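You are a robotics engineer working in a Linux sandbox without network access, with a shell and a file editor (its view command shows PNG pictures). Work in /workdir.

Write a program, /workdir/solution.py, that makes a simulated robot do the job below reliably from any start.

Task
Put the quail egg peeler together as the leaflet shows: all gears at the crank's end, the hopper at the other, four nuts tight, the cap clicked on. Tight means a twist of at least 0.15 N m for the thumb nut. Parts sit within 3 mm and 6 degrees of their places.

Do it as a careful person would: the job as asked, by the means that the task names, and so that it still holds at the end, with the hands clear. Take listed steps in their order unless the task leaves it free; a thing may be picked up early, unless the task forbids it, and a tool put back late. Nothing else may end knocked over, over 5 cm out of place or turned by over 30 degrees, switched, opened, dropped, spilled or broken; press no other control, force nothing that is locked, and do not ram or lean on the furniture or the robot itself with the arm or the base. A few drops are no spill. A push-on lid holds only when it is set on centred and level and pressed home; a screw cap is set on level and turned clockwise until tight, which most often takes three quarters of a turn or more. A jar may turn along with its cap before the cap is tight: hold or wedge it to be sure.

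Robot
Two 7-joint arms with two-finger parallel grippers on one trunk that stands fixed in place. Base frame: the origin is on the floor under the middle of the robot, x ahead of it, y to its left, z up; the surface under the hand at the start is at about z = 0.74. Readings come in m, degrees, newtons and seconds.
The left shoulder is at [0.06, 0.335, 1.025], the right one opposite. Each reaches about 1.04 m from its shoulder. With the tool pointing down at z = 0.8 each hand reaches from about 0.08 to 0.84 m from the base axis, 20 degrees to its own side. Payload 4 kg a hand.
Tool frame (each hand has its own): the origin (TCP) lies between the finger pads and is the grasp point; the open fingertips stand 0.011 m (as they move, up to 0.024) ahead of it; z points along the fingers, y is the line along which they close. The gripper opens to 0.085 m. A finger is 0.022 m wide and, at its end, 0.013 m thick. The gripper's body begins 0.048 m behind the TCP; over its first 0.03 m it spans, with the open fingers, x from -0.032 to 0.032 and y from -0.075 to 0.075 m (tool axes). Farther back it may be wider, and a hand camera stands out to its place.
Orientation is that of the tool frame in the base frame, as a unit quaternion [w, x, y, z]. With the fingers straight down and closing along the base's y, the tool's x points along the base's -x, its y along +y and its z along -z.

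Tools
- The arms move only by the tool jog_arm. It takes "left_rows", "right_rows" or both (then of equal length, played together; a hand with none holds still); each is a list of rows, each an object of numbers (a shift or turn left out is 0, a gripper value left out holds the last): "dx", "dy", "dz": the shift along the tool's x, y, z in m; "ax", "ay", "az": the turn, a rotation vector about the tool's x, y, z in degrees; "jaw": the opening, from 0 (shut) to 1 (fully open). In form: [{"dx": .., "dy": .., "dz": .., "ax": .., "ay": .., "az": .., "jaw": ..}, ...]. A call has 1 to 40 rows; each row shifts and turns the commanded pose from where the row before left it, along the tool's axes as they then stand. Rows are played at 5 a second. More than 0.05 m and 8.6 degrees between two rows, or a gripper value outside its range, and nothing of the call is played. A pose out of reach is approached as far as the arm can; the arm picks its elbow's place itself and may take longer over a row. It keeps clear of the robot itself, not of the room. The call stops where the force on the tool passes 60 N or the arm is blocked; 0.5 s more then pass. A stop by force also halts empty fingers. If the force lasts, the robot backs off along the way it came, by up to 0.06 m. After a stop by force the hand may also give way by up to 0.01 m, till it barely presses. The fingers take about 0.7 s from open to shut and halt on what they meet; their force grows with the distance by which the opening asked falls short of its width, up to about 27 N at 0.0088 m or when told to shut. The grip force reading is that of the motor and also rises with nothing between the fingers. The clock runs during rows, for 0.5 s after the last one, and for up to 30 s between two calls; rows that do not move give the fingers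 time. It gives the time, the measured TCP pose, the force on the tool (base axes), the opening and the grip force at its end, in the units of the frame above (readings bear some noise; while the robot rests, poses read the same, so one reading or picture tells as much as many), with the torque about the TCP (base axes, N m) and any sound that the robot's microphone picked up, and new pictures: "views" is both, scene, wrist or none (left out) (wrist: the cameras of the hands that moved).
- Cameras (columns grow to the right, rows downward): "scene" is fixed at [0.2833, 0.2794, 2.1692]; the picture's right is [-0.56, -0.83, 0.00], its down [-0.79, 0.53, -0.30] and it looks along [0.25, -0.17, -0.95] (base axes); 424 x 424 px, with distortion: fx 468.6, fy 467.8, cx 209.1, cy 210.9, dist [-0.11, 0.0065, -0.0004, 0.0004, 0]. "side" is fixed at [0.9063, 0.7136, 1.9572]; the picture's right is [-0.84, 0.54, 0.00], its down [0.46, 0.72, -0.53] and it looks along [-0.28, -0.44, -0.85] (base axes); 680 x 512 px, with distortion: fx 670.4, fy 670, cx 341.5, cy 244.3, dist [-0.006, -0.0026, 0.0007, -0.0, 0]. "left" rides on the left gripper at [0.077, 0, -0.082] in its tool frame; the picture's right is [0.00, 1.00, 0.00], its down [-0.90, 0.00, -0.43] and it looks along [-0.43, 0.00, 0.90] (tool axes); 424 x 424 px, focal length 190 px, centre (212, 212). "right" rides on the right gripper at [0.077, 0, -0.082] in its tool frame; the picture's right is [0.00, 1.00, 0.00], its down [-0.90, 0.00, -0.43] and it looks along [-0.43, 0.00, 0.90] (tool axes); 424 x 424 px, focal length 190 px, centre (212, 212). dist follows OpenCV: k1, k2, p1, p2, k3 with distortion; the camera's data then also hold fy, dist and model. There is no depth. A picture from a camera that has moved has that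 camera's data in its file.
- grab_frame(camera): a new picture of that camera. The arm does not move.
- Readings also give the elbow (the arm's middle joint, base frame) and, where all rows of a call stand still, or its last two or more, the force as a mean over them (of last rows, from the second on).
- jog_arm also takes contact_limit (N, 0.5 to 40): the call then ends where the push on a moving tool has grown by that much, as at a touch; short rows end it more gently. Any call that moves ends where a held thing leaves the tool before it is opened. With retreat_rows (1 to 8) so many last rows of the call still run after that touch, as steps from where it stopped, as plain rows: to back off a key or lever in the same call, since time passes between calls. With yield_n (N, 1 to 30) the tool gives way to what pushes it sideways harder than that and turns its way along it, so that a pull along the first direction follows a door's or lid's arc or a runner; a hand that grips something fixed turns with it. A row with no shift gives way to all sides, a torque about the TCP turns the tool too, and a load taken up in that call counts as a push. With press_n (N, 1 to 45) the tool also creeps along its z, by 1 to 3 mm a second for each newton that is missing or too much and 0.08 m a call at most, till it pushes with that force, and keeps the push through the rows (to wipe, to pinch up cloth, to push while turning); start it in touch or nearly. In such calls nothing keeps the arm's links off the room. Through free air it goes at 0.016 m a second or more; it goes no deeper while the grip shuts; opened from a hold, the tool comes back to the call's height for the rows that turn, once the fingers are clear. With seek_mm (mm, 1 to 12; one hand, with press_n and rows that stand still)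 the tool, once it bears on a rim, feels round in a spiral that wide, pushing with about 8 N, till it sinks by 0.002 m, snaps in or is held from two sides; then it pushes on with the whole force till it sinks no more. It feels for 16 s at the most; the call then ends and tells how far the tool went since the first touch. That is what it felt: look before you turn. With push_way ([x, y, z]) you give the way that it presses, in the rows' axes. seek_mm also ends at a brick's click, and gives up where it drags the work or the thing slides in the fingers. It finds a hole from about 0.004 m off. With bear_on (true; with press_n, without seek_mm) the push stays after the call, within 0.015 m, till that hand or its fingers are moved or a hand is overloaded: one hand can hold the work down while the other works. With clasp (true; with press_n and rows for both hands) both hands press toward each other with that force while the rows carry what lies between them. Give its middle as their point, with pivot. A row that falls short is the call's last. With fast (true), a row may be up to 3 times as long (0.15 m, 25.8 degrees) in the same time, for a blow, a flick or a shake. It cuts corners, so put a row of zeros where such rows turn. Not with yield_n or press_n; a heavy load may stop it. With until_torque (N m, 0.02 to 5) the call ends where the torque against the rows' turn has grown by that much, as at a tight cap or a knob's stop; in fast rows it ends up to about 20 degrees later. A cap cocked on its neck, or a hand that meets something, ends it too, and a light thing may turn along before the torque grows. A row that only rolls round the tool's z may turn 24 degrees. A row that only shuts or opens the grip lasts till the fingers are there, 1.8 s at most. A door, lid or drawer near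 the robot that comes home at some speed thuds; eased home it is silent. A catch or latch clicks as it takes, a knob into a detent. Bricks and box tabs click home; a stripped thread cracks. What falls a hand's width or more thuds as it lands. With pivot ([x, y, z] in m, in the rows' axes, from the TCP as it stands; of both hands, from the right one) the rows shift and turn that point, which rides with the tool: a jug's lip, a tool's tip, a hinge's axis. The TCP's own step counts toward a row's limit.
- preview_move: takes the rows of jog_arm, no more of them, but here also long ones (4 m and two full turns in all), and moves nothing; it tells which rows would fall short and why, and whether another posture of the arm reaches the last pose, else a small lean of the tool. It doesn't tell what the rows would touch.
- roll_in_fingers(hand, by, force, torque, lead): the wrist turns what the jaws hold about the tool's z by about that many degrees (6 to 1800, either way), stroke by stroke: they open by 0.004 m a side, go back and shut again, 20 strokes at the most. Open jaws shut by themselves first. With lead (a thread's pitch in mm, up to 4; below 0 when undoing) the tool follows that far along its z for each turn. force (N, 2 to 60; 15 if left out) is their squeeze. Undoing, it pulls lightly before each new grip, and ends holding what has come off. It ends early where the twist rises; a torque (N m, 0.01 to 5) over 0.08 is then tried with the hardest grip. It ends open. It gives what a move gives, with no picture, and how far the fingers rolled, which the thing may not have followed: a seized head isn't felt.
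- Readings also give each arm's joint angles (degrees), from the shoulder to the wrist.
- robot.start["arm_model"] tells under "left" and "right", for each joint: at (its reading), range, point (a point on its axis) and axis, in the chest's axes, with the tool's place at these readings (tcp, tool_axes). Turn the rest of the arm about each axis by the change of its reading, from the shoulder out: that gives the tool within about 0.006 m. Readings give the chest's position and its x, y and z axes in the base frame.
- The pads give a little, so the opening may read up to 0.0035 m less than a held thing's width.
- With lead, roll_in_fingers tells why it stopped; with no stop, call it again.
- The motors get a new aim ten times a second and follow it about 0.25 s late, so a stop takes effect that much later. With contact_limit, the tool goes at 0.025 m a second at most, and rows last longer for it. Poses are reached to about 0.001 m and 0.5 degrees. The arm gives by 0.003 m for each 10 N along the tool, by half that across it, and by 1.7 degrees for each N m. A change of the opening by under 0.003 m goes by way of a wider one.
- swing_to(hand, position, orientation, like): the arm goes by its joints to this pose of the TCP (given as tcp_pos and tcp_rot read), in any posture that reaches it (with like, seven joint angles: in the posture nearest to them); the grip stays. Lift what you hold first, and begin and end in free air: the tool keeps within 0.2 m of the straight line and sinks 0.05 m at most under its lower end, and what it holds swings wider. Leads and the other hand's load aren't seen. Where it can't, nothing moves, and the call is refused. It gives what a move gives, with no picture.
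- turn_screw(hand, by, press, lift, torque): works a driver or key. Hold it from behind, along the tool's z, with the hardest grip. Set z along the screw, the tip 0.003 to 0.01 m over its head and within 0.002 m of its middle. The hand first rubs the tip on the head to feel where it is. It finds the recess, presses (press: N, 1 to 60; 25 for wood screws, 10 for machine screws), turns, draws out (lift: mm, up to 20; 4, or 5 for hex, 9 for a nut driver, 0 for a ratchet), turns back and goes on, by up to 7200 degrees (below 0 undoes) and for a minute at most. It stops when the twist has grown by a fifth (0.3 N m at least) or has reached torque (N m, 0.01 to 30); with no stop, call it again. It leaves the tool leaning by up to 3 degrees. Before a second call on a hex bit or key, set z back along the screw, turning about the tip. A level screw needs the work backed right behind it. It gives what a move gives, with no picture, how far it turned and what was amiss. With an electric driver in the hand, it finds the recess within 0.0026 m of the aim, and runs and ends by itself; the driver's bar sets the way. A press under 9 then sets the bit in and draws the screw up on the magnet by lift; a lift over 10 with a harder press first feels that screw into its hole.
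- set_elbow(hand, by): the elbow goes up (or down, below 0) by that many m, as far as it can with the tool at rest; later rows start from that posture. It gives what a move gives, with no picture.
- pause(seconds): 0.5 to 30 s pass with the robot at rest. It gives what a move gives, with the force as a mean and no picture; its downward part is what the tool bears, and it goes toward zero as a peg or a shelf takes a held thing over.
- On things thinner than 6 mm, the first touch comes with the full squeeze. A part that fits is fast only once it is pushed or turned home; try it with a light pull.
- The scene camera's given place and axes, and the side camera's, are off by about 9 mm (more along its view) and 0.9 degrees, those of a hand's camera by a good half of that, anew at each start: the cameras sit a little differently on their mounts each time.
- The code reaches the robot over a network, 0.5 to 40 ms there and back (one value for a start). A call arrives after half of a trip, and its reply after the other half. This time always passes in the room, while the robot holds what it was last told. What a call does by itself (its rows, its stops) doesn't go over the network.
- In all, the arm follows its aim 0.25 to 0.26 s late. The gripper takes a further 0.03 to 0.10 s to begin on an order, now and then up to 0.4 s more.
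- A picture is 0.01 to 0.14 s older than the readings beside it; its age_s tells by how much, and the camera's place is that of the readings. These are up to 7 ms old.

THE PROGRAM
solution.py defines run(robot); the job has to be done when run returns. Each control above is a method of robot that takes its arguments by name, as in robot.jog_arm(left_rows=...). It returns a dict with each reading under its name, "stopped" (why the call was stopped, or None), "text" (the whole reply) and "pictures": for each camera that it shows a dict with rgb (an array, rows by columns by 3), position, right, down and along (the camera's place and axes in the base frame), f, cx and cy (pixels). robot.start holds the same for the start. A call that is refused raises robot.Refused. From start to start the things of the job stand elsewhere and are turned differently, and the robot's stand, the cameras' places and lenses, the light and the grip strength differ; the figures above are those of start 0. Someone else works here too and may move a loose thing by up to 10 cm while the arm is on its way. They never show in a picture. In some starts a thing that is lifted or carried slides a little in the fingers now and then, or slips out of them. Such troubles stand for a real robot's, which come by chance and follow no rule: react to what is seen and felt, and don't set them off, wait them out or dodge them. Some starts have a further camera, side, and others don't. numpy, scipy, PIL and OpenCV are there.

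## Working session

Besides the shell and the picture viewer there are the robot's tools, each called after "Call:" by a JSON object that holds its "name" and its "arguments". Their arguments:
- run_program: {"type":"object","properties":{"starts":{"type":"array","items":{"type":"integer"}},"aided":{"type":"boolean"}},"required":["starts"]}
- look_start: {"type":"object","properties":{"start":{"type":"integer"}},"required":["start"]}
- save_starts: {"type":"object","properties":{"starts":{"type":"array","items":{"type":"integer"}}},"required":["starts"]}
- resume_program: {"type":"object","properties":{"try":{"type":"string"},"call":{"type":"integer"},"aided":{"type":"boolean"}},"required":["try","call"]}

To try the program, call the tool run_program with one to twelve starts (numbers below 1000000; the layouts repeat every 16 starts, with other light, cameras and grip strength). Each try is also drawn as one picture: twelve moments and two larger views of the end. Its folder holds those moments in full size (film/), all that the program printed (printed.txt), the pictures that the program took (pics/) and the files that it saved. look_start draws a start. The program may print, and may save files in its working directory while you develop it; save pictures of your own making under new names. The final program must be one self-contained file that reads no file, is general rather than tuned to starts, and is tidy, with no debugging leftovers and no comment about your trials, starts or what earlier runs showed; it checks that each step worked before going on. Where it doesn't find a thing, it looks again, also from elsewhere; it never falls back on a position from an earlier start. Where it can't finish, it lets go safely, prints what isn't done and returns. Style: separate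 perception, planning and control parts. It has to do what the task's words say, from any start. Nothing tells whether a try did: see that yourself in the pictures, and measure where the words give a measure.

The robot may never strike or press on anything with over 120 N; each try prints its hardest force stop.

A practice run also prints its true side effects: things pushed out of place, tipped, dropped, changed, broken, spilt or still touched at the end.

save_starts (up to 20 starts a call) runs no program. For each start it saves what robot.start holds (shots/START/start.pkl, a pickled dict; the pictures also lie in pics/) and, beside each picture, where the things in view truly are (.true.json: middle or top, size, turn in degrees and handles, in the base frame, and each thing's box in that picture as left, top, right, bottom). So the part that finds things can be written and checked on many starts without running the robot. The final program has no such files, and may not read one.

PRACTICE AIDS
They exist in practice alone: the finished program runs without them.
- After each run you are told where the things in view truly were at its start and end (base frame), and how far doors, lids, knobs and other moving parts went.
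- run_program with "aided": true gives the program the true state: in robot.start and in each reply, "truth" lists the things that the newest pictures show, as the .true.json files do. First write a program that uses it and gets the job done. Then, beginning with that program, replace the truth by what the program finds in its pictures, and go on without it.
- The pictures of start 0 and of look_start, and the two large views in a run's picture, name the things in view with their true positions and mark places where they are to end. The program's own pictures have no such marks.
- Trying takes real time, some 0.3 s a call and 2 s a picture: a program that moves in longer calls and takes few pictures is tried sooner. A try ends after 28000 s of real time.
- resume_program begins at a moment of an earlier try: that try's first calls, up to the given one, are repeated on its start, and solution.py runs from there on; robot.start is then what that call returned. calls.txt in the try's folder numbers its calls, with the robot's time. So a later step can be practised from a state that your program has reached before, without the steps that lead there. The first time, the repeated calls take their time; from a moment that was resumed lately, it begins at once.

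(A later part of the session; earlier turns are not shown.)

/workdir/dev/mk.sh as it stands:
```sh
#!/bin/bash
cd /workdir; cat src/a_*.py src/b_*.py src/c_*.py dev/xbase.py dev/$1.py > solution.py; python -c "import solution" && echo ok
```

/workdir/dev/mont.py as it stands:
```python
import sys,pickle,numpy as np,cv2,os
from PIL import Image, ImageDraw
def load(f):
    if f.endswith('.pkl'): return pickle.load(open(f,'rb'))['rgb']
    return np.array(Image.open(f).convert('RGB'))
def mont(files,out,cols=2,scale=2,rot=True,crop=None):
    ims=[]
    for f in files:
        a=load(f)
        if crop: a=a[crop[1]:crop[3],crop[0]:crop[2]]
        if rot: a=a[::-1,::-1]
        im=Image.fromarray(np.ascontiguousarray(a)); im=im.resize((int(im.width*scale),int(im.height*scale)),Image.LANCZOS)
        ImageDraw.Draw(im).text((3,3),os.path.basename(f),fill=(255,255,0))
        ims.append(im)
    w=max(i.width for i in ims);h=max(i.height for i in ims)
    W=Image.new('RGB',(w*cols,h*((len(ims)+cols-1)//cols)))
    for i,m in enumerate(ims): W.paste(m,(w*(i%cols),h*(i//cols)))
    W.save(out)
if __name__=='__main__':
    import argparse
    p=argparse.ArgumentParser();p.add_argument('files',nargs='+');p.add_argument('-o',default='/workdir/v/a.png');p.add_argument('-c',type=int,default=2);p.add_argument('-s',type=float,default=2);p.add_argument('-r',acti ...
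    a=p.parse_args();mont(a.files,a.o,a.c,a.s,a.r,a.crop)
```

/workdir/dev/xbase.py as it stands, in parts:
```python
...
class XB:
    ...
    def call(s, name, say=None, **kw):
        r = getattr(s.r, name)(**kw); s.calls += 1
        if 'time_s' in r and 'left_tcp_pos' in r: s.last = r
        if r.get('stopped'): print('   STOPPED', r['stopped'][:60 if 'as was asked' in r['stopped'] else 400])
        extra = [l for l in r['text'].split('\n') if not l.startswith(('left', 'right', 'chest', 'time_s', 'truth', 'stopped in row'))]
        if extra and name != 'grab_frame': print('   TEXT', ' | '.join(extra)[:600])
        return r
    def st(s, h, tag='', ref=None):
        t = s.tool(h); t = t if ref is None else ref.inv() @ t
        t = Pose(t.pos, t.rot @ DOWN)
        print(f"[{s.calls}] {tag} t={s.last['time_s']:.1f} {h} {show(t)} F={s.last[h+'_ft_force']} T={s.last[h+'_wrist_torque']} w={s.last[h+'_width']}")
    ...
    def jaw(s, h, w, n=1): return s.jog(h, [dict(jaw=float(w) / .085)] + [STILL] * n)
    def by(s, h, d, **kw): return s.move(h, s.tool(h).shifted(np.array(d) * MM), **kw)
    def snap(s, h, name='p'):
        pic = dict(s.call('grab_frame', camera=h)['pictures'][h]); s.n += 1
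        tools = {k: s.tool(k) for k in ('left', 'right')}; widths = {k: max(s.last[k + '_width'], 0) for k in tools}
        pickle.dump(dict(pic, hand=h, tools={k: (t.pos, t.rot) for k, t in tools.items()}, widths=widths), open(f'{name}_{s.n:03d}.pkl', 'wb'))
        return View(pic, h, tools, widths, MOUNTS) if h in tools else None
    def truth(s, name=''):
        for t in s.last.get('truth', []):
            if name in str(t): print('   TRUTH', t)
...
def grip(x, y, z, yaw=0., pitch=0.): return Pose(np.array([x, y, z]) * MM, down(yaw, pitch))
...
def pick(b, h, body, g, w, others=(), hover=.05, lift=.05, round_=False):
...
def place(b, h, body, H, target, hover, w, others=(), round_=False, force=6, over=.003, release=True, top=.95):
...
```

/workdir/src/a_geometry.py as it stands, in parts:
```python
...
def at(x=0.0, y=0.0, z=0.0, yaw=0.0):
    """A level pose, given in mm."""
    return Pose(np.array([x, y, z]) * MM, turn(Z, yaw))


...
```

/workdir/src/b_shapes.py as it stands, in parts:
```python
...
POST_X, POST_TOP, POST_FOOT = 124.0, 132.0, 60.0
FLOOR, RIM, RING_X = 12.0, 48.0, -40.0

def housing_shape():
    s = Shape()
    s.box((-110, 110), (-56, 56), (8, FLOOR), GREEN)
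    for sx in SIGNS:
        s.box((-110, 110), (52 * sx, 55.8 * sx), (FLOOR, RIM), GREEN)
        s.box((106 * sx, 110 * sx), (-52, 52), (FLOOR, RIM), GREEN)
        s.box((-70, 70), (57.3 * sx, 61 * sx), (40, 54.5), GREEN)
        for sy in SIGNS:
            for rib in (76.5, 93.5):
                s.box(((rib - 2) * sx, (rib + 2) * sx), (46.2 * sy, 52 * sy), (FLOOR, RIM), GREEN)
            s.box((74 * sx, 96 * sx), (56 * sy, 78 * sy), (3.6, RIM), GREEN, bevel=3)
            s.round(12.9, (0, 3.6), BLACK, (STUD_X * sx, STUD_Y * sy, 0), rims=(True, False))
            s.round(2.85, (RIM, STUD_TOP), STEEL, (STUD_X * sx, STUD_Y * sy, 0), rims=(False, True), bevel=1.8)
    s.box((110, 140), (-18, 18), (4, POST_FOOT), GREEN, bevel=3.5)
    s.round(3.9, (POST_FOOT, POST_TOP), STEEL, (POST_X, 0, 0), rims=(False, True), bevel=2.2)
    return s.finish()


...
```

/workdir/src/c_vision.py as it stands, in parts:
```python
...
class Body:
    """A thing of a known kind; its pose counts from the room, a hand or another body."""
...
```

Call:
{"name": "run_program", "arguments": {"starts": [0], "aided": true}}

```text
start 0: the program crashed; ended at 137 s after 86 calls; force stops 0; side effects: ep roller is still touched; ep roller is still touched; ep roller is still touched; picture: runs/008_start0/film.png
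truly, at the start (base frame, m): peeler housing middle [0.623, 0.045, 0.806], turned -112.0 degrees; shell basket middle [0.583, 0.376, 0.765], turned -90.0 degrees; bearing plate middle [0.778, -0.189, 0.781], turned -89.0 degrees; clamp bar middle [0.542, -0.256, 0.76], turned -89.0 degrees; bearing plate middle [0.781, -0.313, 0.781], turned -89.0 degrees; clamp bar middle [0.586, -0.255, 0.76], turned -89.0 degrees; rubber roller middle [0.632, -0.257, 0.766], turned -89.0 degrees; rubber roller middle [0.678, -0.256, 0.766], turned -89.0 degrees; feed worm middle [0.724, -0.255, 0.766], turned -89.0 degrees; peeler hood middle [0.725, 0.376, 0.782], turned -90.0 degrees; egg hopper middle [0.74, 0.245, 0.771], turned -90.0 degrees; crown gear middle [0.64, 0.245, 0.772], turned -90.0 degrees; crank middle [0.462, 0.405, 0.767], turned -45.0 degrees; thumb nut middle [0.454, -0.09, 0.747], turned 12.0 degrees; thumb nut middle [0.474, -0.246, 0.755], turned -160.0 degrees; thumb nut middle [0.495, -0.287, 0.755], turned -89.0 degrees
truly, at the end (base frame, m): peeler housing middle [0.558, 0.028, 0.806], turned -112.0 degrees; shell basket middle [0.563, 0.042, 0.767], turned -112.0 degrees; bearing plate middle [0.595, 0.121, 0.783], turned -22.0 degrees; clamp bar middle [0.543, -0.256, 0.76], turned -89.0 degrees; bearing plate middle [0.532, -0.036, 0.783], turned -22.0 degrees; clamp bar middle [0.587, -0.255, 0.76], turned -89.0 degrees; rubber roller middle [0.587, 0.03, 0.798], turned -112.0 degrees; rubber roller middle [0.537, 0.05, 0.798], turned -112.0 degrees; feed worm middle [0.562, 0.04, 0.815], turned -112.0 degrees; peeler hood middle [0.725, 0.376, 0.782], turned -90.0 degrees; egg hopper middle [0.74, 0.245, 0.771], turned -90.0 degrees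; crown gear middle [0.64, 0.245, 0.772], turned -90.0 degrees; crank middle [0.462, 0.405, 0.767], turned -45.0 degrees; thumb nut middle [0.454, -0.09, 0.747], turned 12.0 degrees; thumb nut middle [0.475, -0.246, 0.755], turned -160.0 degrees; thumb nut middle [0.496, -0.287, 0.755], turned -89.0 degrees
 128.  ] housing [563.73, 42.51, 739.86] yaw -111.71 tilt [0.03, 0.02] [  0.88 240.8 ]
   err [ 0.43 -0.24 -0.81] [ 0.16 -0.04  0.14]
[60] down t=100.6 right [0.52, 27.27, 70.85] yaw -0.05 tilt [-0.16, 0.11] F=[-0.1, -0.7, 2.0] T=[-0.11, 0.05, -0.01] w=0.0197
  part at [-0.38, 27.71, 58.01] yaw -0.14 tilt [-0.16, -0.04]
  ends at [-1.49, 27.67, 58.01] yaw -0.15 tilt [-0.16, -0.6] [  0.89 118.2 ]
   TRUTH [0.588, 0.029, 0.798] -112.0 11 [0.782, 0.813]
 seen roller [678.28, -252.96, 765.98] yaw -88.89 tilt [0.01, 0.0] [  0.85 152.  ]
[68] shut t=110.3 right [1.35, 0.79, 12.72] yaw 0.02 tilt [0.0, 0.16] F=[0.2, 0.3, 0.3] T=[0.0, 0.01, -0.01] w=0.0198
 in hand [-1.0, 0.46, 0.36] yaw -0.03 tilt [0.0, -0.13] [  0.9 128. ] housing [563.54, 42.22, 740.14] yaw -111.73 tilt [0.04, 0.01] [  0.88 246.2 ]
   err [-0.23  0.46 -0.21] [-0.06 -0.33  0.06]
[73] down t=118.9 right [0.99, -28.51, 70.25] yaw -0.03 tilt [0.15, 0.15] F=[0.1, -0.7, 1.5] T=[-0.07, 0.01, 0.04] w=0.0198
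  part at [-0.04, -28.01, 57.61] yaw -0.06 tilt [0.15, 0.02]
  ends at [-0.71, -27.66, 56.81] yaw -0.00 tilt [0.15, -0.52] [  0.9 115.2]
   TRUTH [0.587, 0.03, 0.798] -112.0 11 [0.782, 0.813]
   TRUTH [0.536, 0.05, 0.798] -112.0 11 [0.782, 0.813]
 seen worm [724.99, -251.92, 766.19] yaw -88.72 tilt [-0.0, -0.0] [  0.61 152.  ]
[81] shut t=128.7 right [0.09, 0.51, 13.61] yaw 0.18 tilt [0.0, 0.16] F=[-1.6, -0.4, 0.1] T=[-0.04, 0.01, -0.03] w=0.0214
 in hand [0.15, 0.28, 0.72] yaw -0.35 tilt [-0.0, -0.29] [  0.68 130.  ] housing [563.71, 42.23, 740.21] yaw -111.70 tilt [0.05, 0.01] [  0.87 298.8 ]
   err [ 0.4   0.07 -0.3 ] [ 0.19 -0.04  0.  ]
   STOPPED stopped in row 4 (right hand): the force on the tool changed
[86] down t=137.3 right [-0.63, -0.7, 88.49] yaw 0.35 tilt [-0.04, 0.28] F=[-0.1, 1.3, 1.6] T=[-0.01, -0.03, -0.03] w=0.0214
  part at [-0.54, -0.43, 76.21] yaw -0.00 tilt [-0.03, -0.01]
Traceback (most recent call last):
  File "solution.py", line 698, in run
    place(b, h, R, HR, t, .03, .03, done); done.append(R)
    ~~~~~^^^^^^^^^^^^^^^^^^^^^^^^^^^^^^^^
  File "solution.py", line 665, in place
    assert abs((H.pose.inv() @ b.tool(h) @ body.pose).pos[2] - target.pos[2]) < .006
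           ^^^^^^^^^^^^^^^^^^^^^^^^^^^^^^^^^^^^^^^^^^^^^^^^^^^^^^^^^^^^^^^^^^^^^^^^^
AssertionError
```

```bash
cd /workdir; head -42 runs/008_start0/printed.txt | cut -c1-200; cd runs/008_start0; ls *.pkl; python ../../dev/mont.py basket_over*.pkl plate_over*.pkl roller_over_01[3-9].pkl worm_over*.pkl -r -s 1.4 -c 3
```

```text
   MISS 5.0 0.8 [25.2, 47.4, -17.4, 87.0, 17.7, 47.9, 62.6]
[4] dragged t=11.1 left [41.09, -53.56, 53.1] yaw -179.29 tilt [0.38, 0.16] F=[8.0, 1.8, 0.3] T=[-0.08, -0.36, 0.22] w=0.009
   MISS 5.2 1.3 [23.8, 39.9, -20.7, 81.0, 14.7, 62.0, 65.6]
[562.49, 43.3, 740.0] yaw -111.62 tilt [0.0, -0.0] (np.float64(0.8773222926684622), np.float64(1121.6))
 seen basket [581.83, 377.05, 747.8] yaw -89.83 tilt [0.0, -0.01] [  0.86 127.8 ]
[15] shut t=28.6 left [0.14, -0.23, 32.2] yaw 180.00 tilt [-0.01, -0.0] F=[0.2, -1.4, 0.5] T=[0.01, 0.04, 0.05] w=0.01
 in hand [0.34, -1.03, -0.06] yaw -0.07 tilt [-0.09, 0.04] [  0.91 131.8 ] housing [562.31, 42.95, 740.01] yaw -111.62 tilt [-0.0, 0.0] [  0.9 218.2]
   err [ 0.07 -0.72  0.37] [-0.31  0.08  0.05]
[20] down t=37.6 left [-0.02, 0.73, 41.99] yaw -179.98 tilt [0.1, -0.06] F=[-0.9, 0.0, 0.9] T=[0.1, 0.08, 0.03] w=0.01
  part at [0.36, -0.24, 9.93] yaw -0.05 tilt [0.01, -0.02]
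  ends at [-0.35, -0.75, 9.26] yaw 0.12 tilt [-0.18, 0.43] [  0.89 122.  ]
   TRUTH [0.563, 0.042, 0.767] -112.0 0 [0.75, 0.784]
 seen plate [781.09, -313.14, 748.11] yaw -88.88 tilt [0.0, -0.0] [  0.87 131.  ]
[29] shut t=51.8 right [-25.76, -0.78, 61.59] yaw 0.18 tilt [0.08, 0.08] F=[0.1, -0.4, 0.0] T=[0.01, 0.01, 0.0] w=0.0121
 in hand [-0.67, 0.15, 0.68] yaw -0.17 tilt [0.03, 0.05] [ 0.9 92.8] housing [564.03, 42.05, 740.25] yaw -111.74 tilt [0.01, 0.0] [  0.89 426.  ]
   err [-0.53  0.66  0.14] [ 0.    0.16 -0.13]
[34] down t=61.6 right [84.96, -26.12, 71.36] yaw 90.29 tilt [0.01, -0.01] F=[0.8, -0.8, 1.7] T=[-0.03, 0.03, 0.02] w=0.0121
  part at [84.69, 0.22, 10.04] yaw 90.13 tilt [-0.04, 0.02]
  ends at [84.9, -0.82, 10.86] yaw 90.16 tilt [-0.11, -0.28] [  0.88 113.2 ]
   TRUTH [0.532, -0.036, 0.783] -21.0 0 [0.75, 0.816]
 seen plate [778.47, -189.07, 748.14] yaw -88.93 tilt [-0.0, -0.0] [ 0.91 93.2 ]
[42] shut t=71.7 right [26.52, -0.67, 61.06] yaw 0.06 tilt [-0.16, -0.16] F=[-0.2, 1.3, 0.4] T=[-0.01, -0.04, 0.03] w=0.0121
 in hand [0.47, 0.17, 1.62] yaw -0.19 tilt [-0.02, 0.57] [ 0.9 73.8] housing [563.72, 42.29, 739.69] yaw -111.82 tilt [0.01, 0.02] [  0.81 294.6 ]
   err [-0.49 -0.07 -0.96] [ 0.03 -0.04 -0.07]
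   STOPPED stopped in row 6 (right hand): the force on the tool changed
[47] down t=81.9 right [-84.75, 26.23, 71.41] yaw 90.26 tilt [0.47, 0.08] F=[-0.6, 0.8, 0.2] T=[0.03, 0.12, 0.01] w=0.0121
  part at [-84.89, 0.2, 10.81] yaw 90.07 tilt [-0.09, 0.06]
  ends at [-84.95, -0.01, 10.95] yaw 90.06 tilt [-0.06, -0.12] [ 0.9 98.2]
   TRUTH [0.595, 0.121, 0.783] -22.0 0 [0.75, 0.816]
   TRUTH [0.532, -0.036, 0.783] -21.0 0 [0.75, 0.816]
 seen roller [632.56, -254.41, 765.99] yaw -88.86 tilt [0.01, 0.0] [  0.83 152.  ]
[55] shut t=92.0 right [-0.12, -0.36, 12.51] yaw -0.01 tilt [-0.16, -0.0] F=[-0.3, 0.3, 0.3] T=[-0.07, 0.02, 0.0] w=0.0197
 in hand [-0.87, 0.47, 0.16] yaw -0.09 tilt [-0.0, -0.15] [  0.88 128.  ] housing [563.73, 42.51, 739.86] yaw -111.71 tilt [0.03, 0.02] [  0.88 240.8 ]
   err [ 0.43 -0.24 -0.81] [ 0.16 -0.04  0.14]
[60] down t=100.6 right [0.52, 27.27, 70.85] yaw -0.05 tilt [-0.16, 0.11] F=[-0.1, -0.7, 2.0] T=[-0.11, 0.05, -0.01] w=0.0197
  part at [-0.38, 27.71, 58.01] yaw -0.14 tilt [-0.16, -0.04]
  ends at [-1.49, 27.67, 58.01] yaw -0.15 tilt [-0.16, -0.6] [  0.89 118.2 ]
   TRUTH [0.588, 0.029, 0.798] -112.0 11 [0.782, 0.813]
 seen roller [678.28, -252.96, 765.98] yaw -88.89 tilt [0.01, 0.0] [  0.85 152.  ]
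[68] shut t=110.3 right [1.35, 0.79, 12.72] yaw 0.02 tilt [0.0, 0.16] F=[0.2, 0.3, 0.3] T=[0.0, 0.01, -0.01] w=0.0198
 in hand [-1.0, 0.46, 0.36] yaw -0.03 tilt [0.0, -0.13] [  0.9 128. ] housing [563.54, 42.22, 740.14] yaw -111.73 tilt [0.04, 0.01] [  0.88 246.2 ]
   err [-0.23  0.46 -0.21] [-0.06 -0.33  0.06]
basket_003.pkl
basket_after_005.pkl
basket_over_004.pkl
look_001.pkl
look_002.pkl
plate_006.pkl
plate_009.pkl
plate_after_008.pkl
plate_after_011.pkl
plate_over_007.pkl
plate_over_010.pkl
roller_012.pkl
roller_015.pkl
roller_after_014.pkl
roller_after_017.pkl
roller_over_013.pkl
roller_over_016.pkl
worm_018.pkl
worm_over_019.pkl
```

View /workdir/v/a.png

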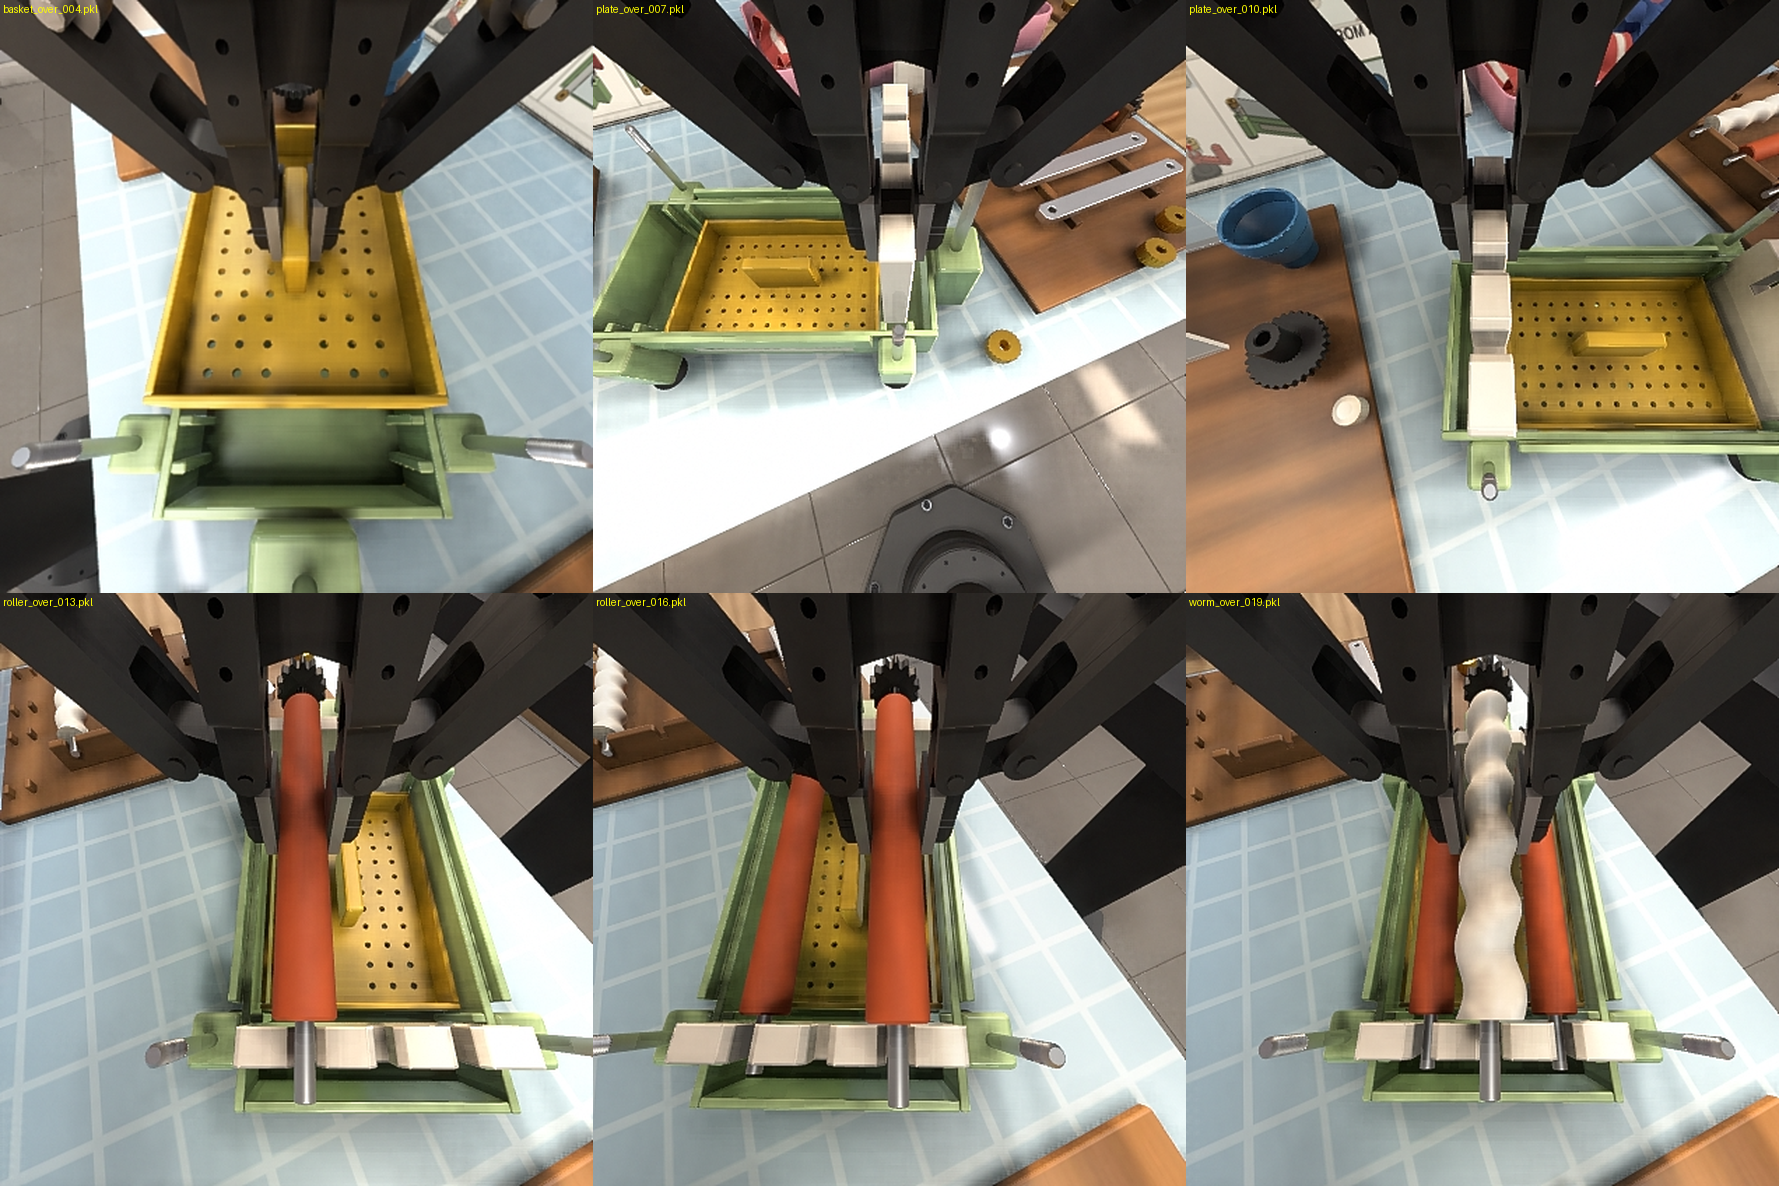

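```bash
cd /workdir && sed -i 's/FLOOR, RIM, RING_X = 12.0/FLOOR, RIM, RING_X = 10.0/; s/s.box((-110, 110), (-56, 56), (8, FLOOR), GREEN)/s.box((-110, 110), (-56, 56), (7, FLOOR), GREEN)/' src/b_shapes.py && cat >> dev/xbase.py <<'E'
def stage(upto):
    HR = Body('housing', at(563.7, 42.3, 740, -111.72))
    L = [('basket', at(0, 0, 10)), ('plate', at(85, 0, 10, 90)), ('plate', at(-85, 0, 10, 90)), ('roller', at(0, 27, 58)), ('roller', at(0, -27, 58)), ('worm', at(0, 0, 66)),
         ('bar', at(85, 0, 76, 90)), ('bar', at(-85, 0, 76, 90))] + [('nut', at(x, y, 84)) for x in (85, -85) for y in (68, -68)]
    return HR, [Body(k, p, HR) for k, p in L[:upto]]
E
cat > dev/x3.py <<'E'

def run(robot):
    b = XB(robot); h = 'right'; HR, done = stage(6)
    b.jaw(h, .027); b.by(h, (0, 0, 70)); b.snap(h, 'worm_after'); b.truth('worm')
    for p, t, off in ((at(543, -256, 756, -88.9), at(85, 0, 76, 90), -27), (at(587, -255, 756, -88.9), at(-85, 0, 76, 90), 27)):
        R = Body('bar', p)
        pick(b, h, R, grip(off, 0, 23, 0), .034, lift=.06)
        place(b, h, R, HR, t, .028, .028, done[:6], top=.92)
    N = Body('nut', at(454.5, -90, 740))
    pick(b, h, N, grip(0, 0, 28, -90), .04, round_=True)
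    place(b, h, N, HR, at(85, 68, 98), .008, .03, done, release=False, over=.008, force=4)
    b.snap(h, 'nut_on')
    for i in range(4):
        t0 = time.time()
        r = b.call('roll_in_fingers', hand=h, by=1800, force=15, torque=.2, lead=1.0); b.st(h, 'rolled', HR.pose); print(time.time() - t0, b.last[h + '_joint angles'], {k: v for k, v in r.items() if not k.startswith(('left', 'right', 'chest', 'text', 'truth', 'pic'))})
        b.snap(h, 'nut_on'); print([t for t in b.last['truth'] if 'nut' in t['name'] and t['centre'][2] > .8])
E
dev/mk.sh x3
```

```text
ok
```

Call:
{"name": "resume_program", "arguments": {"try": "008_start0", "call": 86, "aided": true}}

```text
start 0: the program ran to its end; ended at 200 s after 48 calls; force stops 0; side effects: ep tub is still touched; picture: runs/009_start0/film.png
truly, at the start (base frame, m): peeler housing middle [0.623, 0.045, 0.806], turned -112.0 degrees; shell basket middle [0.583, 0.376, 0.765], turned -90.0 degrees; bearing plate middle [0.778, -0.189, 0.781], turned -89.0 degrees; clamp bar middle [0.542, -0.256, 0.76], turned -89.0 degrees; bearing plate middle [0.781, -0.313, 0.781], turned -89.0 degrees; clamp bar middle [0.586, -0.255, 0.76], turned -89.0 degrees; rubber roller middle [0.632, -0.257, 0.766], turned -89.0 degrees; rubber roller middle [0.678, -0.256, 0.766], turned -89.0 degrees; feed worm middle [0.724, -0.255, 0.766], turned -89.0 degrees; peeler hood middle [0.725, 0.376, 0.782], turned -90.0 degrees; egg hopper middle [0.74, 0.245, 0.771], turned -90.0 degrees; crown gear middle [0.64, 0.245, 0.772], turned -90.0 degrees; crank middle [0.462, 0.405, 0.767], turned -45.0 degrees; thumb nut middle [0.454, -0.09, 0.747], turned 12.0 degrees; thumb nut middle [0.474, -0.246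, 0.755], turned -160.0 degrees; thumb nut middle [0.495, -0.287, 0.755], turned -89.0 degrees
truly, at the end (base frame, m): peeler housing middle [0.558, 0.028, 0.806], turned -112.0 degrees; shell basket middle [0.563, 0.042, 0.767], turned -112.0 degrees; bearing plate middle [0.595, 0.121, 0.783], turned -22.0 degrees; clamp bar middle [0.532, -0.037, 0.821], turned -22.0 degrees; bearing plate middle [0.532, -0.036, 0.783], turned -22.0 degrees; clamp bar middle [0.595, 0.122, 0.82], turned -22.0 degrees; rubber roller middle [0.588, 0.029, 0.798], turned -112.0 degrees; rubber roller middle [0.537, 0.05, 0.798], turned -112.0 degrees; feed worm middle [0.562, 0.039, 0.806], turned -112.0 degrees; peeler hood middle [0.725, 0.376, 0.782], turned -90.0 degrees; egg hopper middle [0.74, 0.245, 0.771], turned -90.0 degrees; crown gear middle [0.64, 0.245, 0.772], turned -90.0 degrees; crank middle [0.462, 0.405, 0.767], turned -45.0 degrees; thumb nut middle [0.454, -0.09, 0.747], turned 12.0 degrees; thumb nut middle [0.475, -0.245, 0.755], turned -160.0 degrees; thumb nut middle [0.496, -0.287, 0.755], turned -89.0 degrees
16, 0.827]
   TRUTH [0.595, 0.122, 0.82] -22.0 0 [0.816, 0.824]
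 seen nut [454.82, -90.14, 740.03] yaw -0.00 tilt [-0.0, -0.0] [ 0.93 39.6 ]
   STOPPED stopped in row 1 (right hand): the force on the tool changed
[34] shut t=183.2 right [0.38, -0.36, 42.77] yaw -90.16 tilt [0.0, 0.0] F=[-1.1, -0.2, 0.6] T=[-0.01, 0.0, -0.01] w=0.0
 in hand [-0.02, 0.39, -0.07] yaw -0.00 tilt [-0.01, -0.0] [0.44 6.6 ] housing [563.8, 42.51, 740.25] yaw -111.76 tilt [0.02, 0.01] [  0.84 367.  ]
   err [-0.01 -0.59 -0.22] [-0.17 -0.2  -0.19]
   STOPPED stopped in row 2 (right hand): the force on the tool changed
[39] down t=192.2 right [84.73, 67.39, 121.59] yaw -90.26 tilt [0.46, 0.07] F=[0.3, -0.2, 1.6] T=[0.01, 0.01, -0.02] w=0.0
  part at [84.67, 68.01, 93.53] yaw -0.26 tilt [0.46, 0.07]
   STOPPED the jaws are shut, and hold nothing
   TEXT fingers rolled: 0.0 | strokes: 0 | stopped: the jaws are shut, and hold nothing
[41] rolled t=194.2 right [84.69, 67.49, 121.59] yaw -90.26 tilt [0.44, 0.18] F=[0.4, 0.7, -0.1] T=[-0.01, -0.02, -0.02] w=0.0
5.132706880569458 [22.5, 48.5, -8.6, 67.2, 7.4, 64.5, -53.3] {'stopped': 'the jaws are shut, and hold nothing', 'time_s': 194.2, 'fingers rolled': 0.0, 'strokes': 0}
[]
   STOPPED the jaws are shut, and hold nothing
   TEXT fingers rolled: 0.0 | strokes: 0 | stopped: the jaws are shut, and hold nothing
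[43] rolled t=196.3 right [84.69, 67.49, 121.59] yaw -90.26 tilt [0.44, 0.18] F=[-0.6, 0.3, 0.2] T=[0.01, 0.02, -0.01] w=0.0
4.219310283660889 [22.5, 48.5, -8.6, 67.2, 7.4, 64.5, -53.3] {'stopped': 'the jaws are shut, and hold nothing', 'time_s': 196.3, 'fingers rolled': 0.0, 'strokes': 0}
[]
   STOPPED the jaws are shut, and hold nothing
   TEXT fingers rolled: 0.0 | strokes: 0 | stopped: the jaws are shut, and hold nothing
[45] rolled t=198.3 right [84.69, 67.49, 121.59] yaw -90.26 tilt [0.44, 0.18] F=[0.7, -0.4, -0.7] T=[0.0, 0.0, 0.05] w=0.0
4.814910888671875 [22.5, 48.5, -8.6, 67.2, 7.4, 64.5, -53.3] {'stopped': 'the jaws are shut, and hold nothing', 'time_s': 198.3, 'fingers rolled': 0.0, 'strokes': 0}
[]
   STOPPED the jaws are shut, and hold nothing
   TEXT fingers rolled: 0.0 | strokes: 0 | stopped: the jaws are shut, and hold nothing
[47] rolled t=200.4 right [84.69, 67.49, 121.59] yaw -90.26 tilt [0.44, 0.18] F=[-0.3, 0.4, -0.3] T=[-0.01, -0.02, 0.0] w=0.0
5.005764722824097 [22.5, 48.5, -8.6, 67.2, 7.4, 64.5, -53.3] {'stopped': 'the jaws are shut, and hold nothing', 'time_s': 200.4, 'fingers rolled': 0.0, 'strokes': 0}
[]
```

```bash
cd /workdir; head -22 runs/009_start0/printed.txt | cut -c1-200; sed -n 28,36p runs/009_start0/calls.txt;  sed -n 114,122p runs/009_start0/calls.txt
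```

```text
   TRUTH {'name': 'feed worm', 'centre': [0.562, 0.039, 0.806], 'size': [0.198, 0.026, 0.026], 'yaw': -112.0, 'tilt': 11, 'foot_top_z': [0.79, 0.821]}
 seen bar [543.27, -256.02, 755.94] yaw -88.92 tilt [0.0, 0.0] [ 0.94 69.2 ]
[8] shut t=146.7 right [-26.94, -0.36, 23.66] yaw -0.43 tilt [0.0, 0.32] F=[-0.2, -0.1, -0.5] T=[0.02, -0.03, -0.01] w=0.018
 in hand [0.44, 0.24, 0.06] yaw 0.15 tilt [-0.01, -0.24] [ 0.89 61.2 ] housing [563.78, 42.3, 740.23] yaw -111.71 tilt [0.01, 0.0] [  0.85 326.  ]
   err [-0.53  0.35 -0.03] [-0.05  0.    0.29]
   STOPPED stopped in row 4 (right hand): the force on the tool changed
[13] down t=155.4 right [85.6, -27.69, 101.88] yaw 90.15 tilt [-0.24, 0.06] F=[-0.4, 0.0, 0.1] T=[-0.03, 0.01, -0.03] w=0.018
  part at [85.26, -0.35, 78.82] yaw 90.30 tilt [-0.0, 0.05]
  ends at [84.7, -0.22, 78.74] yaw 90.04 tilt [-0.18, 0.01] [ 0.94 64.8 ]
   TRUTH [0.532, -0.037, 0.821] -22.0 11 [0.816, 0.827]
 seen bar [587.12, -255.14, 755.99] yaw -88.90 tilt [-0.0, -0.0] [ 0.96 67.6 ]
[21] shut t=165.2 right [27.27, -0.04, 23.91] yaw 0.36 tilt [0.41, 0.08] F=[-0.7, -0.8, 0.1] T=[0.0, 0.02, 0.02] w=0.0179
 in hand [0.37, 0.37, -0.41] yaw 0.03 tilt [-0.01, -0.06] [ 0.94 54.6 ] housing [564.09, 42.53, 740.05] yaw -111.77 tilt [0.01, 0.01] [  0.84 208.8 ]
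   err [-0.36  0.58  0.14] [ 0.04  0.04 -0.12]
   MISS 3.4 0.1 [32.9, 74.9, -42.3, 18.6, 40.5, 91.2, 113.0]
[26] down t=173.8 right [-85.19, 27.02, 99.74] yaw 90.10 tilt [-0.1, -0.03] F=[-1.0, -0.6, 3.9] T=[-0.05, 0.0, 0.03] w=0.0179
  part at [-85.51, 0.35, 76.38] yaw 90.12 tilt [-0.04, -0.04]
  ends at [-85.67, 0.39, 76.1] yaw 90.16 tilt [-0.26, -0.03] [ 0.94 63.  ]
   TRUTH [0.532, -0.037, 0.821] -22.0 11 [0.816, 0.827]
   TRUTH [0.595, 0.122, 0.82] -22.0 0 [0.816, 0.824]
 seen nut [454.82, -90.14, 740.03] yaw -0.00 tilt [-0.0, -0.0] [ 0.93 39.6 ]
   STOPPED stopped in row 1 (right hand): the force on the tool changed
28 50.5 s jog_arm
29 51.8 s jog_arm
30 54.1 s jog_arm
31 57.9 s jog_arm
32 57.9 s grab_frame
33 59.0 s jog_arm
34 61.6 s jog_arm
35 62.7 s jog_arm
36 64.0 s jog_arm
114 176.3 s jog_arm
115 176.3 s grab_frame
116 180.1 s jog_arm
117 180.1 s grab_frame
118 180.9 s jog_arm
119 181.9 s jog_arm
120 183.2 s jog_arm
121 184.9 s jog_arm
122 189.6 s jog_arm
```

```bash
cd /workdir && cat > dev/x4.py <<'E'

def run(robot):
    b = XB(robot); h = 'right'; HR, done = stage(8)
    N = Body('nut', at(474.7, -245.3, 748))
    pick(b, h, N, grip(0, 0, 27, -45), .04, round_=True)
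    place(b, h, N, HR, at(-85, -68, 98, 90), .008, .03, done, release=False, over=.008, force=4, top=.92)
    b.snap(h, 'nut_on')
    for i in range(4):
        t0 = time.time()
        r = b.call('roll_in_fingers', hand=h, by=1800, force=15, torque=.2, lead=1.0); b.st(h, 'rolled', HR.pose); print(time.time() - t0, b.last[h + '_joint angles'])
        b.snap(h, 'nut_on'); print([t for t in b.last['truth'] if 'nut' in t['name'] and t['centre'][2] > .8])
        if r['stopped']: break
E
dev/mk.sh x4
```

```text
ok
```

Call:
{"name": "resume_program", "arguments": {"try": "009_start0", "call": 115, "aided": true}}

```text
start 0: the program ran to its end; ended at 432 s after 19 calls; force stops 0; side effects: none; picture: runs/010_start0/film.png
truly, at the start (base frame, m): peeler housing middle [0.623, 0.045, 0.806], turned -112.0 degrees; shell basket middle [0.583, 0.376, 0.765], turned -90.0 degrees; bearing plate middle [0.778, -0.189, 0.781], turned -89.0 degrees; clamp bar middle [0.542, -0.256, 0.76], turned -89.0 degrees; bearing plate middle [0.781, -0.313, 0.781], turned -89.0 degrees; clamp bar middle [0.586, -0.255, 0.76], turned -89.0 degrees; rubber roller middle [0.632, -0.257, 0.766], turned -89.0 degrees; rubber roller middle [0.678, -0.256, 0.766], turned -89.0 degrees; feed worm middle [0.724, -0.255, 0.766], turned -89.0 degrees; peeler hood middle [0.725, 0.376, 0.782], turned -90.0 degrees; egg hopper middle [0.74, 0.245, 0.771], turned -90.0 degrees; crown gear middle [0.64, 0.245, 0.772], turned -90.0 degrees; crank middle [0.462, 0.405, 0.767], turned -45.0 degrees; thumb nut middle [0.454, -0.09, 0.747], turned 12.0 degrees; thumb nut middle [0.474, -0.246, 0.755], turned -160.0 degrees; thumb nut middle [0.495, -0.287, 0.755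], turned -89.0 degrees
truly, at the end (base frame, m): peeler housing middle [0.558, 0.028, 0.806], turned -112.0 degrees; shell basket middle [0.563, 0.042, 0.767], turned -112.0 degrees; bearing plate middle [0.595, 0.121, 0.783], turned -21.0 degrees; clamp bar middle [0.532, -0.037, 0.82], turned -22.0 degrees; bearing plate middle [0.532, -0.036, 0.783], turned -22.0 degrees; clamp bar middle [0.593, 0.122, 0.831], turned -22.0 degrees; rubber roller middle [0.588, 0.029, 0.798], turned -112.0 degrees; rubber roller middle [0.537, 0.05, 0.798], turned -112.0 degrees; feed worm middle [0.562, 0.039, 0.806], turned -112.0 degrees; peeler hood middle [0.725, 0.376, 0.782], turned -90.0 degrees; egg hopper middle [0.74, 0.245, 0.771], turned -90.0 degrees; crown gear middle [0.64, 0.245, 0.772], turned -90.0 degrees; crank middle [0.462, 0.405, 0.767], turned -45.0 degrees; thumb nut middle [0.532, 0.146, 0.829], turned 30.0 degrees; thumb nut middle [0.496, -0.287, 0.755], turned -89.0 degrees; thumb nut middle [0.451, -0.402, 0.747], turned -70.0 degrees
 seen nut [474.99, -245.33, 748.0] yaw -0.00 tilt [-0.0, -0.0] [ 0.88 40.6 ]
[5] shut t=183.9 right [0.11, 0.23, 28.1] yaw -45.13 tilt [-0.26, -0.02] F=[-0.1, -0.5, 0.8] T=[0.04, 0.01, -0.04] w=0.0237
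 in hand [0.08, 0.17, -0.33] yaw 0.00 tilt [0.08, 0.08] [ 0.84 30.2 ] housing [563.78, 42.35, 739.94] yaw -111.70 tilt [-0.0, 0.0] [  0.84 253.2 ]
   err [-0.49  0.15  0.17] [0.   0.12 0.05]
[10] down t=191.8 right [-84.69, -68.33, 118.06] yaw 44.95 tilt [-0.02, -0.11] F=[-2.3, -0.7, -0.2] T=[-0.03, 0.03, 0.02] w=0.0231
  part at [-84.8, -68.26, 90.73] yaw 89.95 tilt [-0.11, -0.03]
   TEXT fingers rolled: 950.0 | strokes: 6
[12] rolled t=253.7 right [-84.11, -68.43, 115.76] yaw 174.72 tilt [-0.12, 0.23] F=[-0.8, 0.3, -0.6] T=[0.01, 0.04, 0.0] w=0.0353
95.59930849075317 [51.4, 60.0, 19.5, 44.3, -17.5, 77.6, -154.6]
[{'name': 'thumb nut', 'centre': [0.531, 0.146, 0.834], 'size': [0.024, 0.023, 0.014], 'yaw': -45.0, 'tilt': 0, 'foot_top_z': [0.827, 0.841]}]
   TEXT fingers rolled: 900.0 | strokes: 6
[14] rolled t=323.9 right [-84.87, -68.41, 113.66] yaw 174.12 tilt [-0.16, -0.02] F=[0.2, -0.2, -0.4] T=[0.01, 0.01, 0.0] w=0.0353
120.09246778488159 [52.5, 60.6, 23.1, 43.9, -20.5, 78.3, -154.1]
[{'name': 'thumb nut', 'centre': [0.531, 0.146, 0.832], 'size': [0.024, 0.023, 0.014], 'yaw': 135.0, 'tilt': 0, 'foot_top_z': [0.825, 0.839]}]
   TEXT fingers rolled: 910.0 | strokes: 6
[16] rolled t=394.6 right [-85.02, -68.57, 112.36] yaw 164.16 tilt [0.55, 0.43] F=[-0.5, 0.0, -0.1] T=[-0.01, 0.03, -0.02] w=0.0353
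111.6372618675232 [53.8, 60.4, 25.7, 45.2, -22.5, 77.3, -163.1]
[{'name': 'thumb nut', 'centre': [0.532, 0.146, 0.829], 'size': [0.024, 0.023, 0.014], 'yaw': -55.0, 'tilt': 0, 'foot_top_z': [0.822, 0.836]}]
   STOPPED the twist at the wrist rose to the torque asked for
   TEXT fingers rolled: 284.0 | strokes: 4 | stopped: the twist at the wrist rose to the torque asked for
[18] rolled t=432.1 right [-84.76, -68.68, 111.86] yaw -76.33 tilt [0.18, 0.18] F=[1.2, 0.6, 0.2] T=[-0.04, 0.04, -0.02] w=0.0353
70.68286037445068 [46.2, 59.7, 3.0, 44.1, -2.6, 76.0, -52.1]
[{'name': 'thumb nut', 'centre': [0.532, 0.146, 0.829], 'size': [0.024, 0.023, 0.014], 'yaw': 30.0, 'tilt': 0, 'foot_top_z': [0.822, 0.836]}]
```

```bash
cd /workdir/runs/010_start0 && ls *.pkl && python ../../dev/mont.py nut_over*.pkl nut_on*.pkl -r -s 1.4 -c 3; tail -12 calls.txt
```

```text
nut_001.pkl
nut_on_003.pkl
nut_on_004.pkl
nut_on_005.pkl
nut_on_006.pkl
nut_on_007.pkl
nut_over_002.pkl
123 189.6 s grab_frame
124 190.6 s jog_arm
125 191.8 s jog_arm
126 191.8 s grab_frame
127 253.7 s roll_in_fingers
128 253.7 s grab_frame
129 323.9 s roll_in_fingers
130 323.9 s grab_frame
131 394.6 s roll_in_fingers
132 394.6 s grab_frame
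133 432.1 s roll_in_fingers
134 432.1 s grab_frame
```

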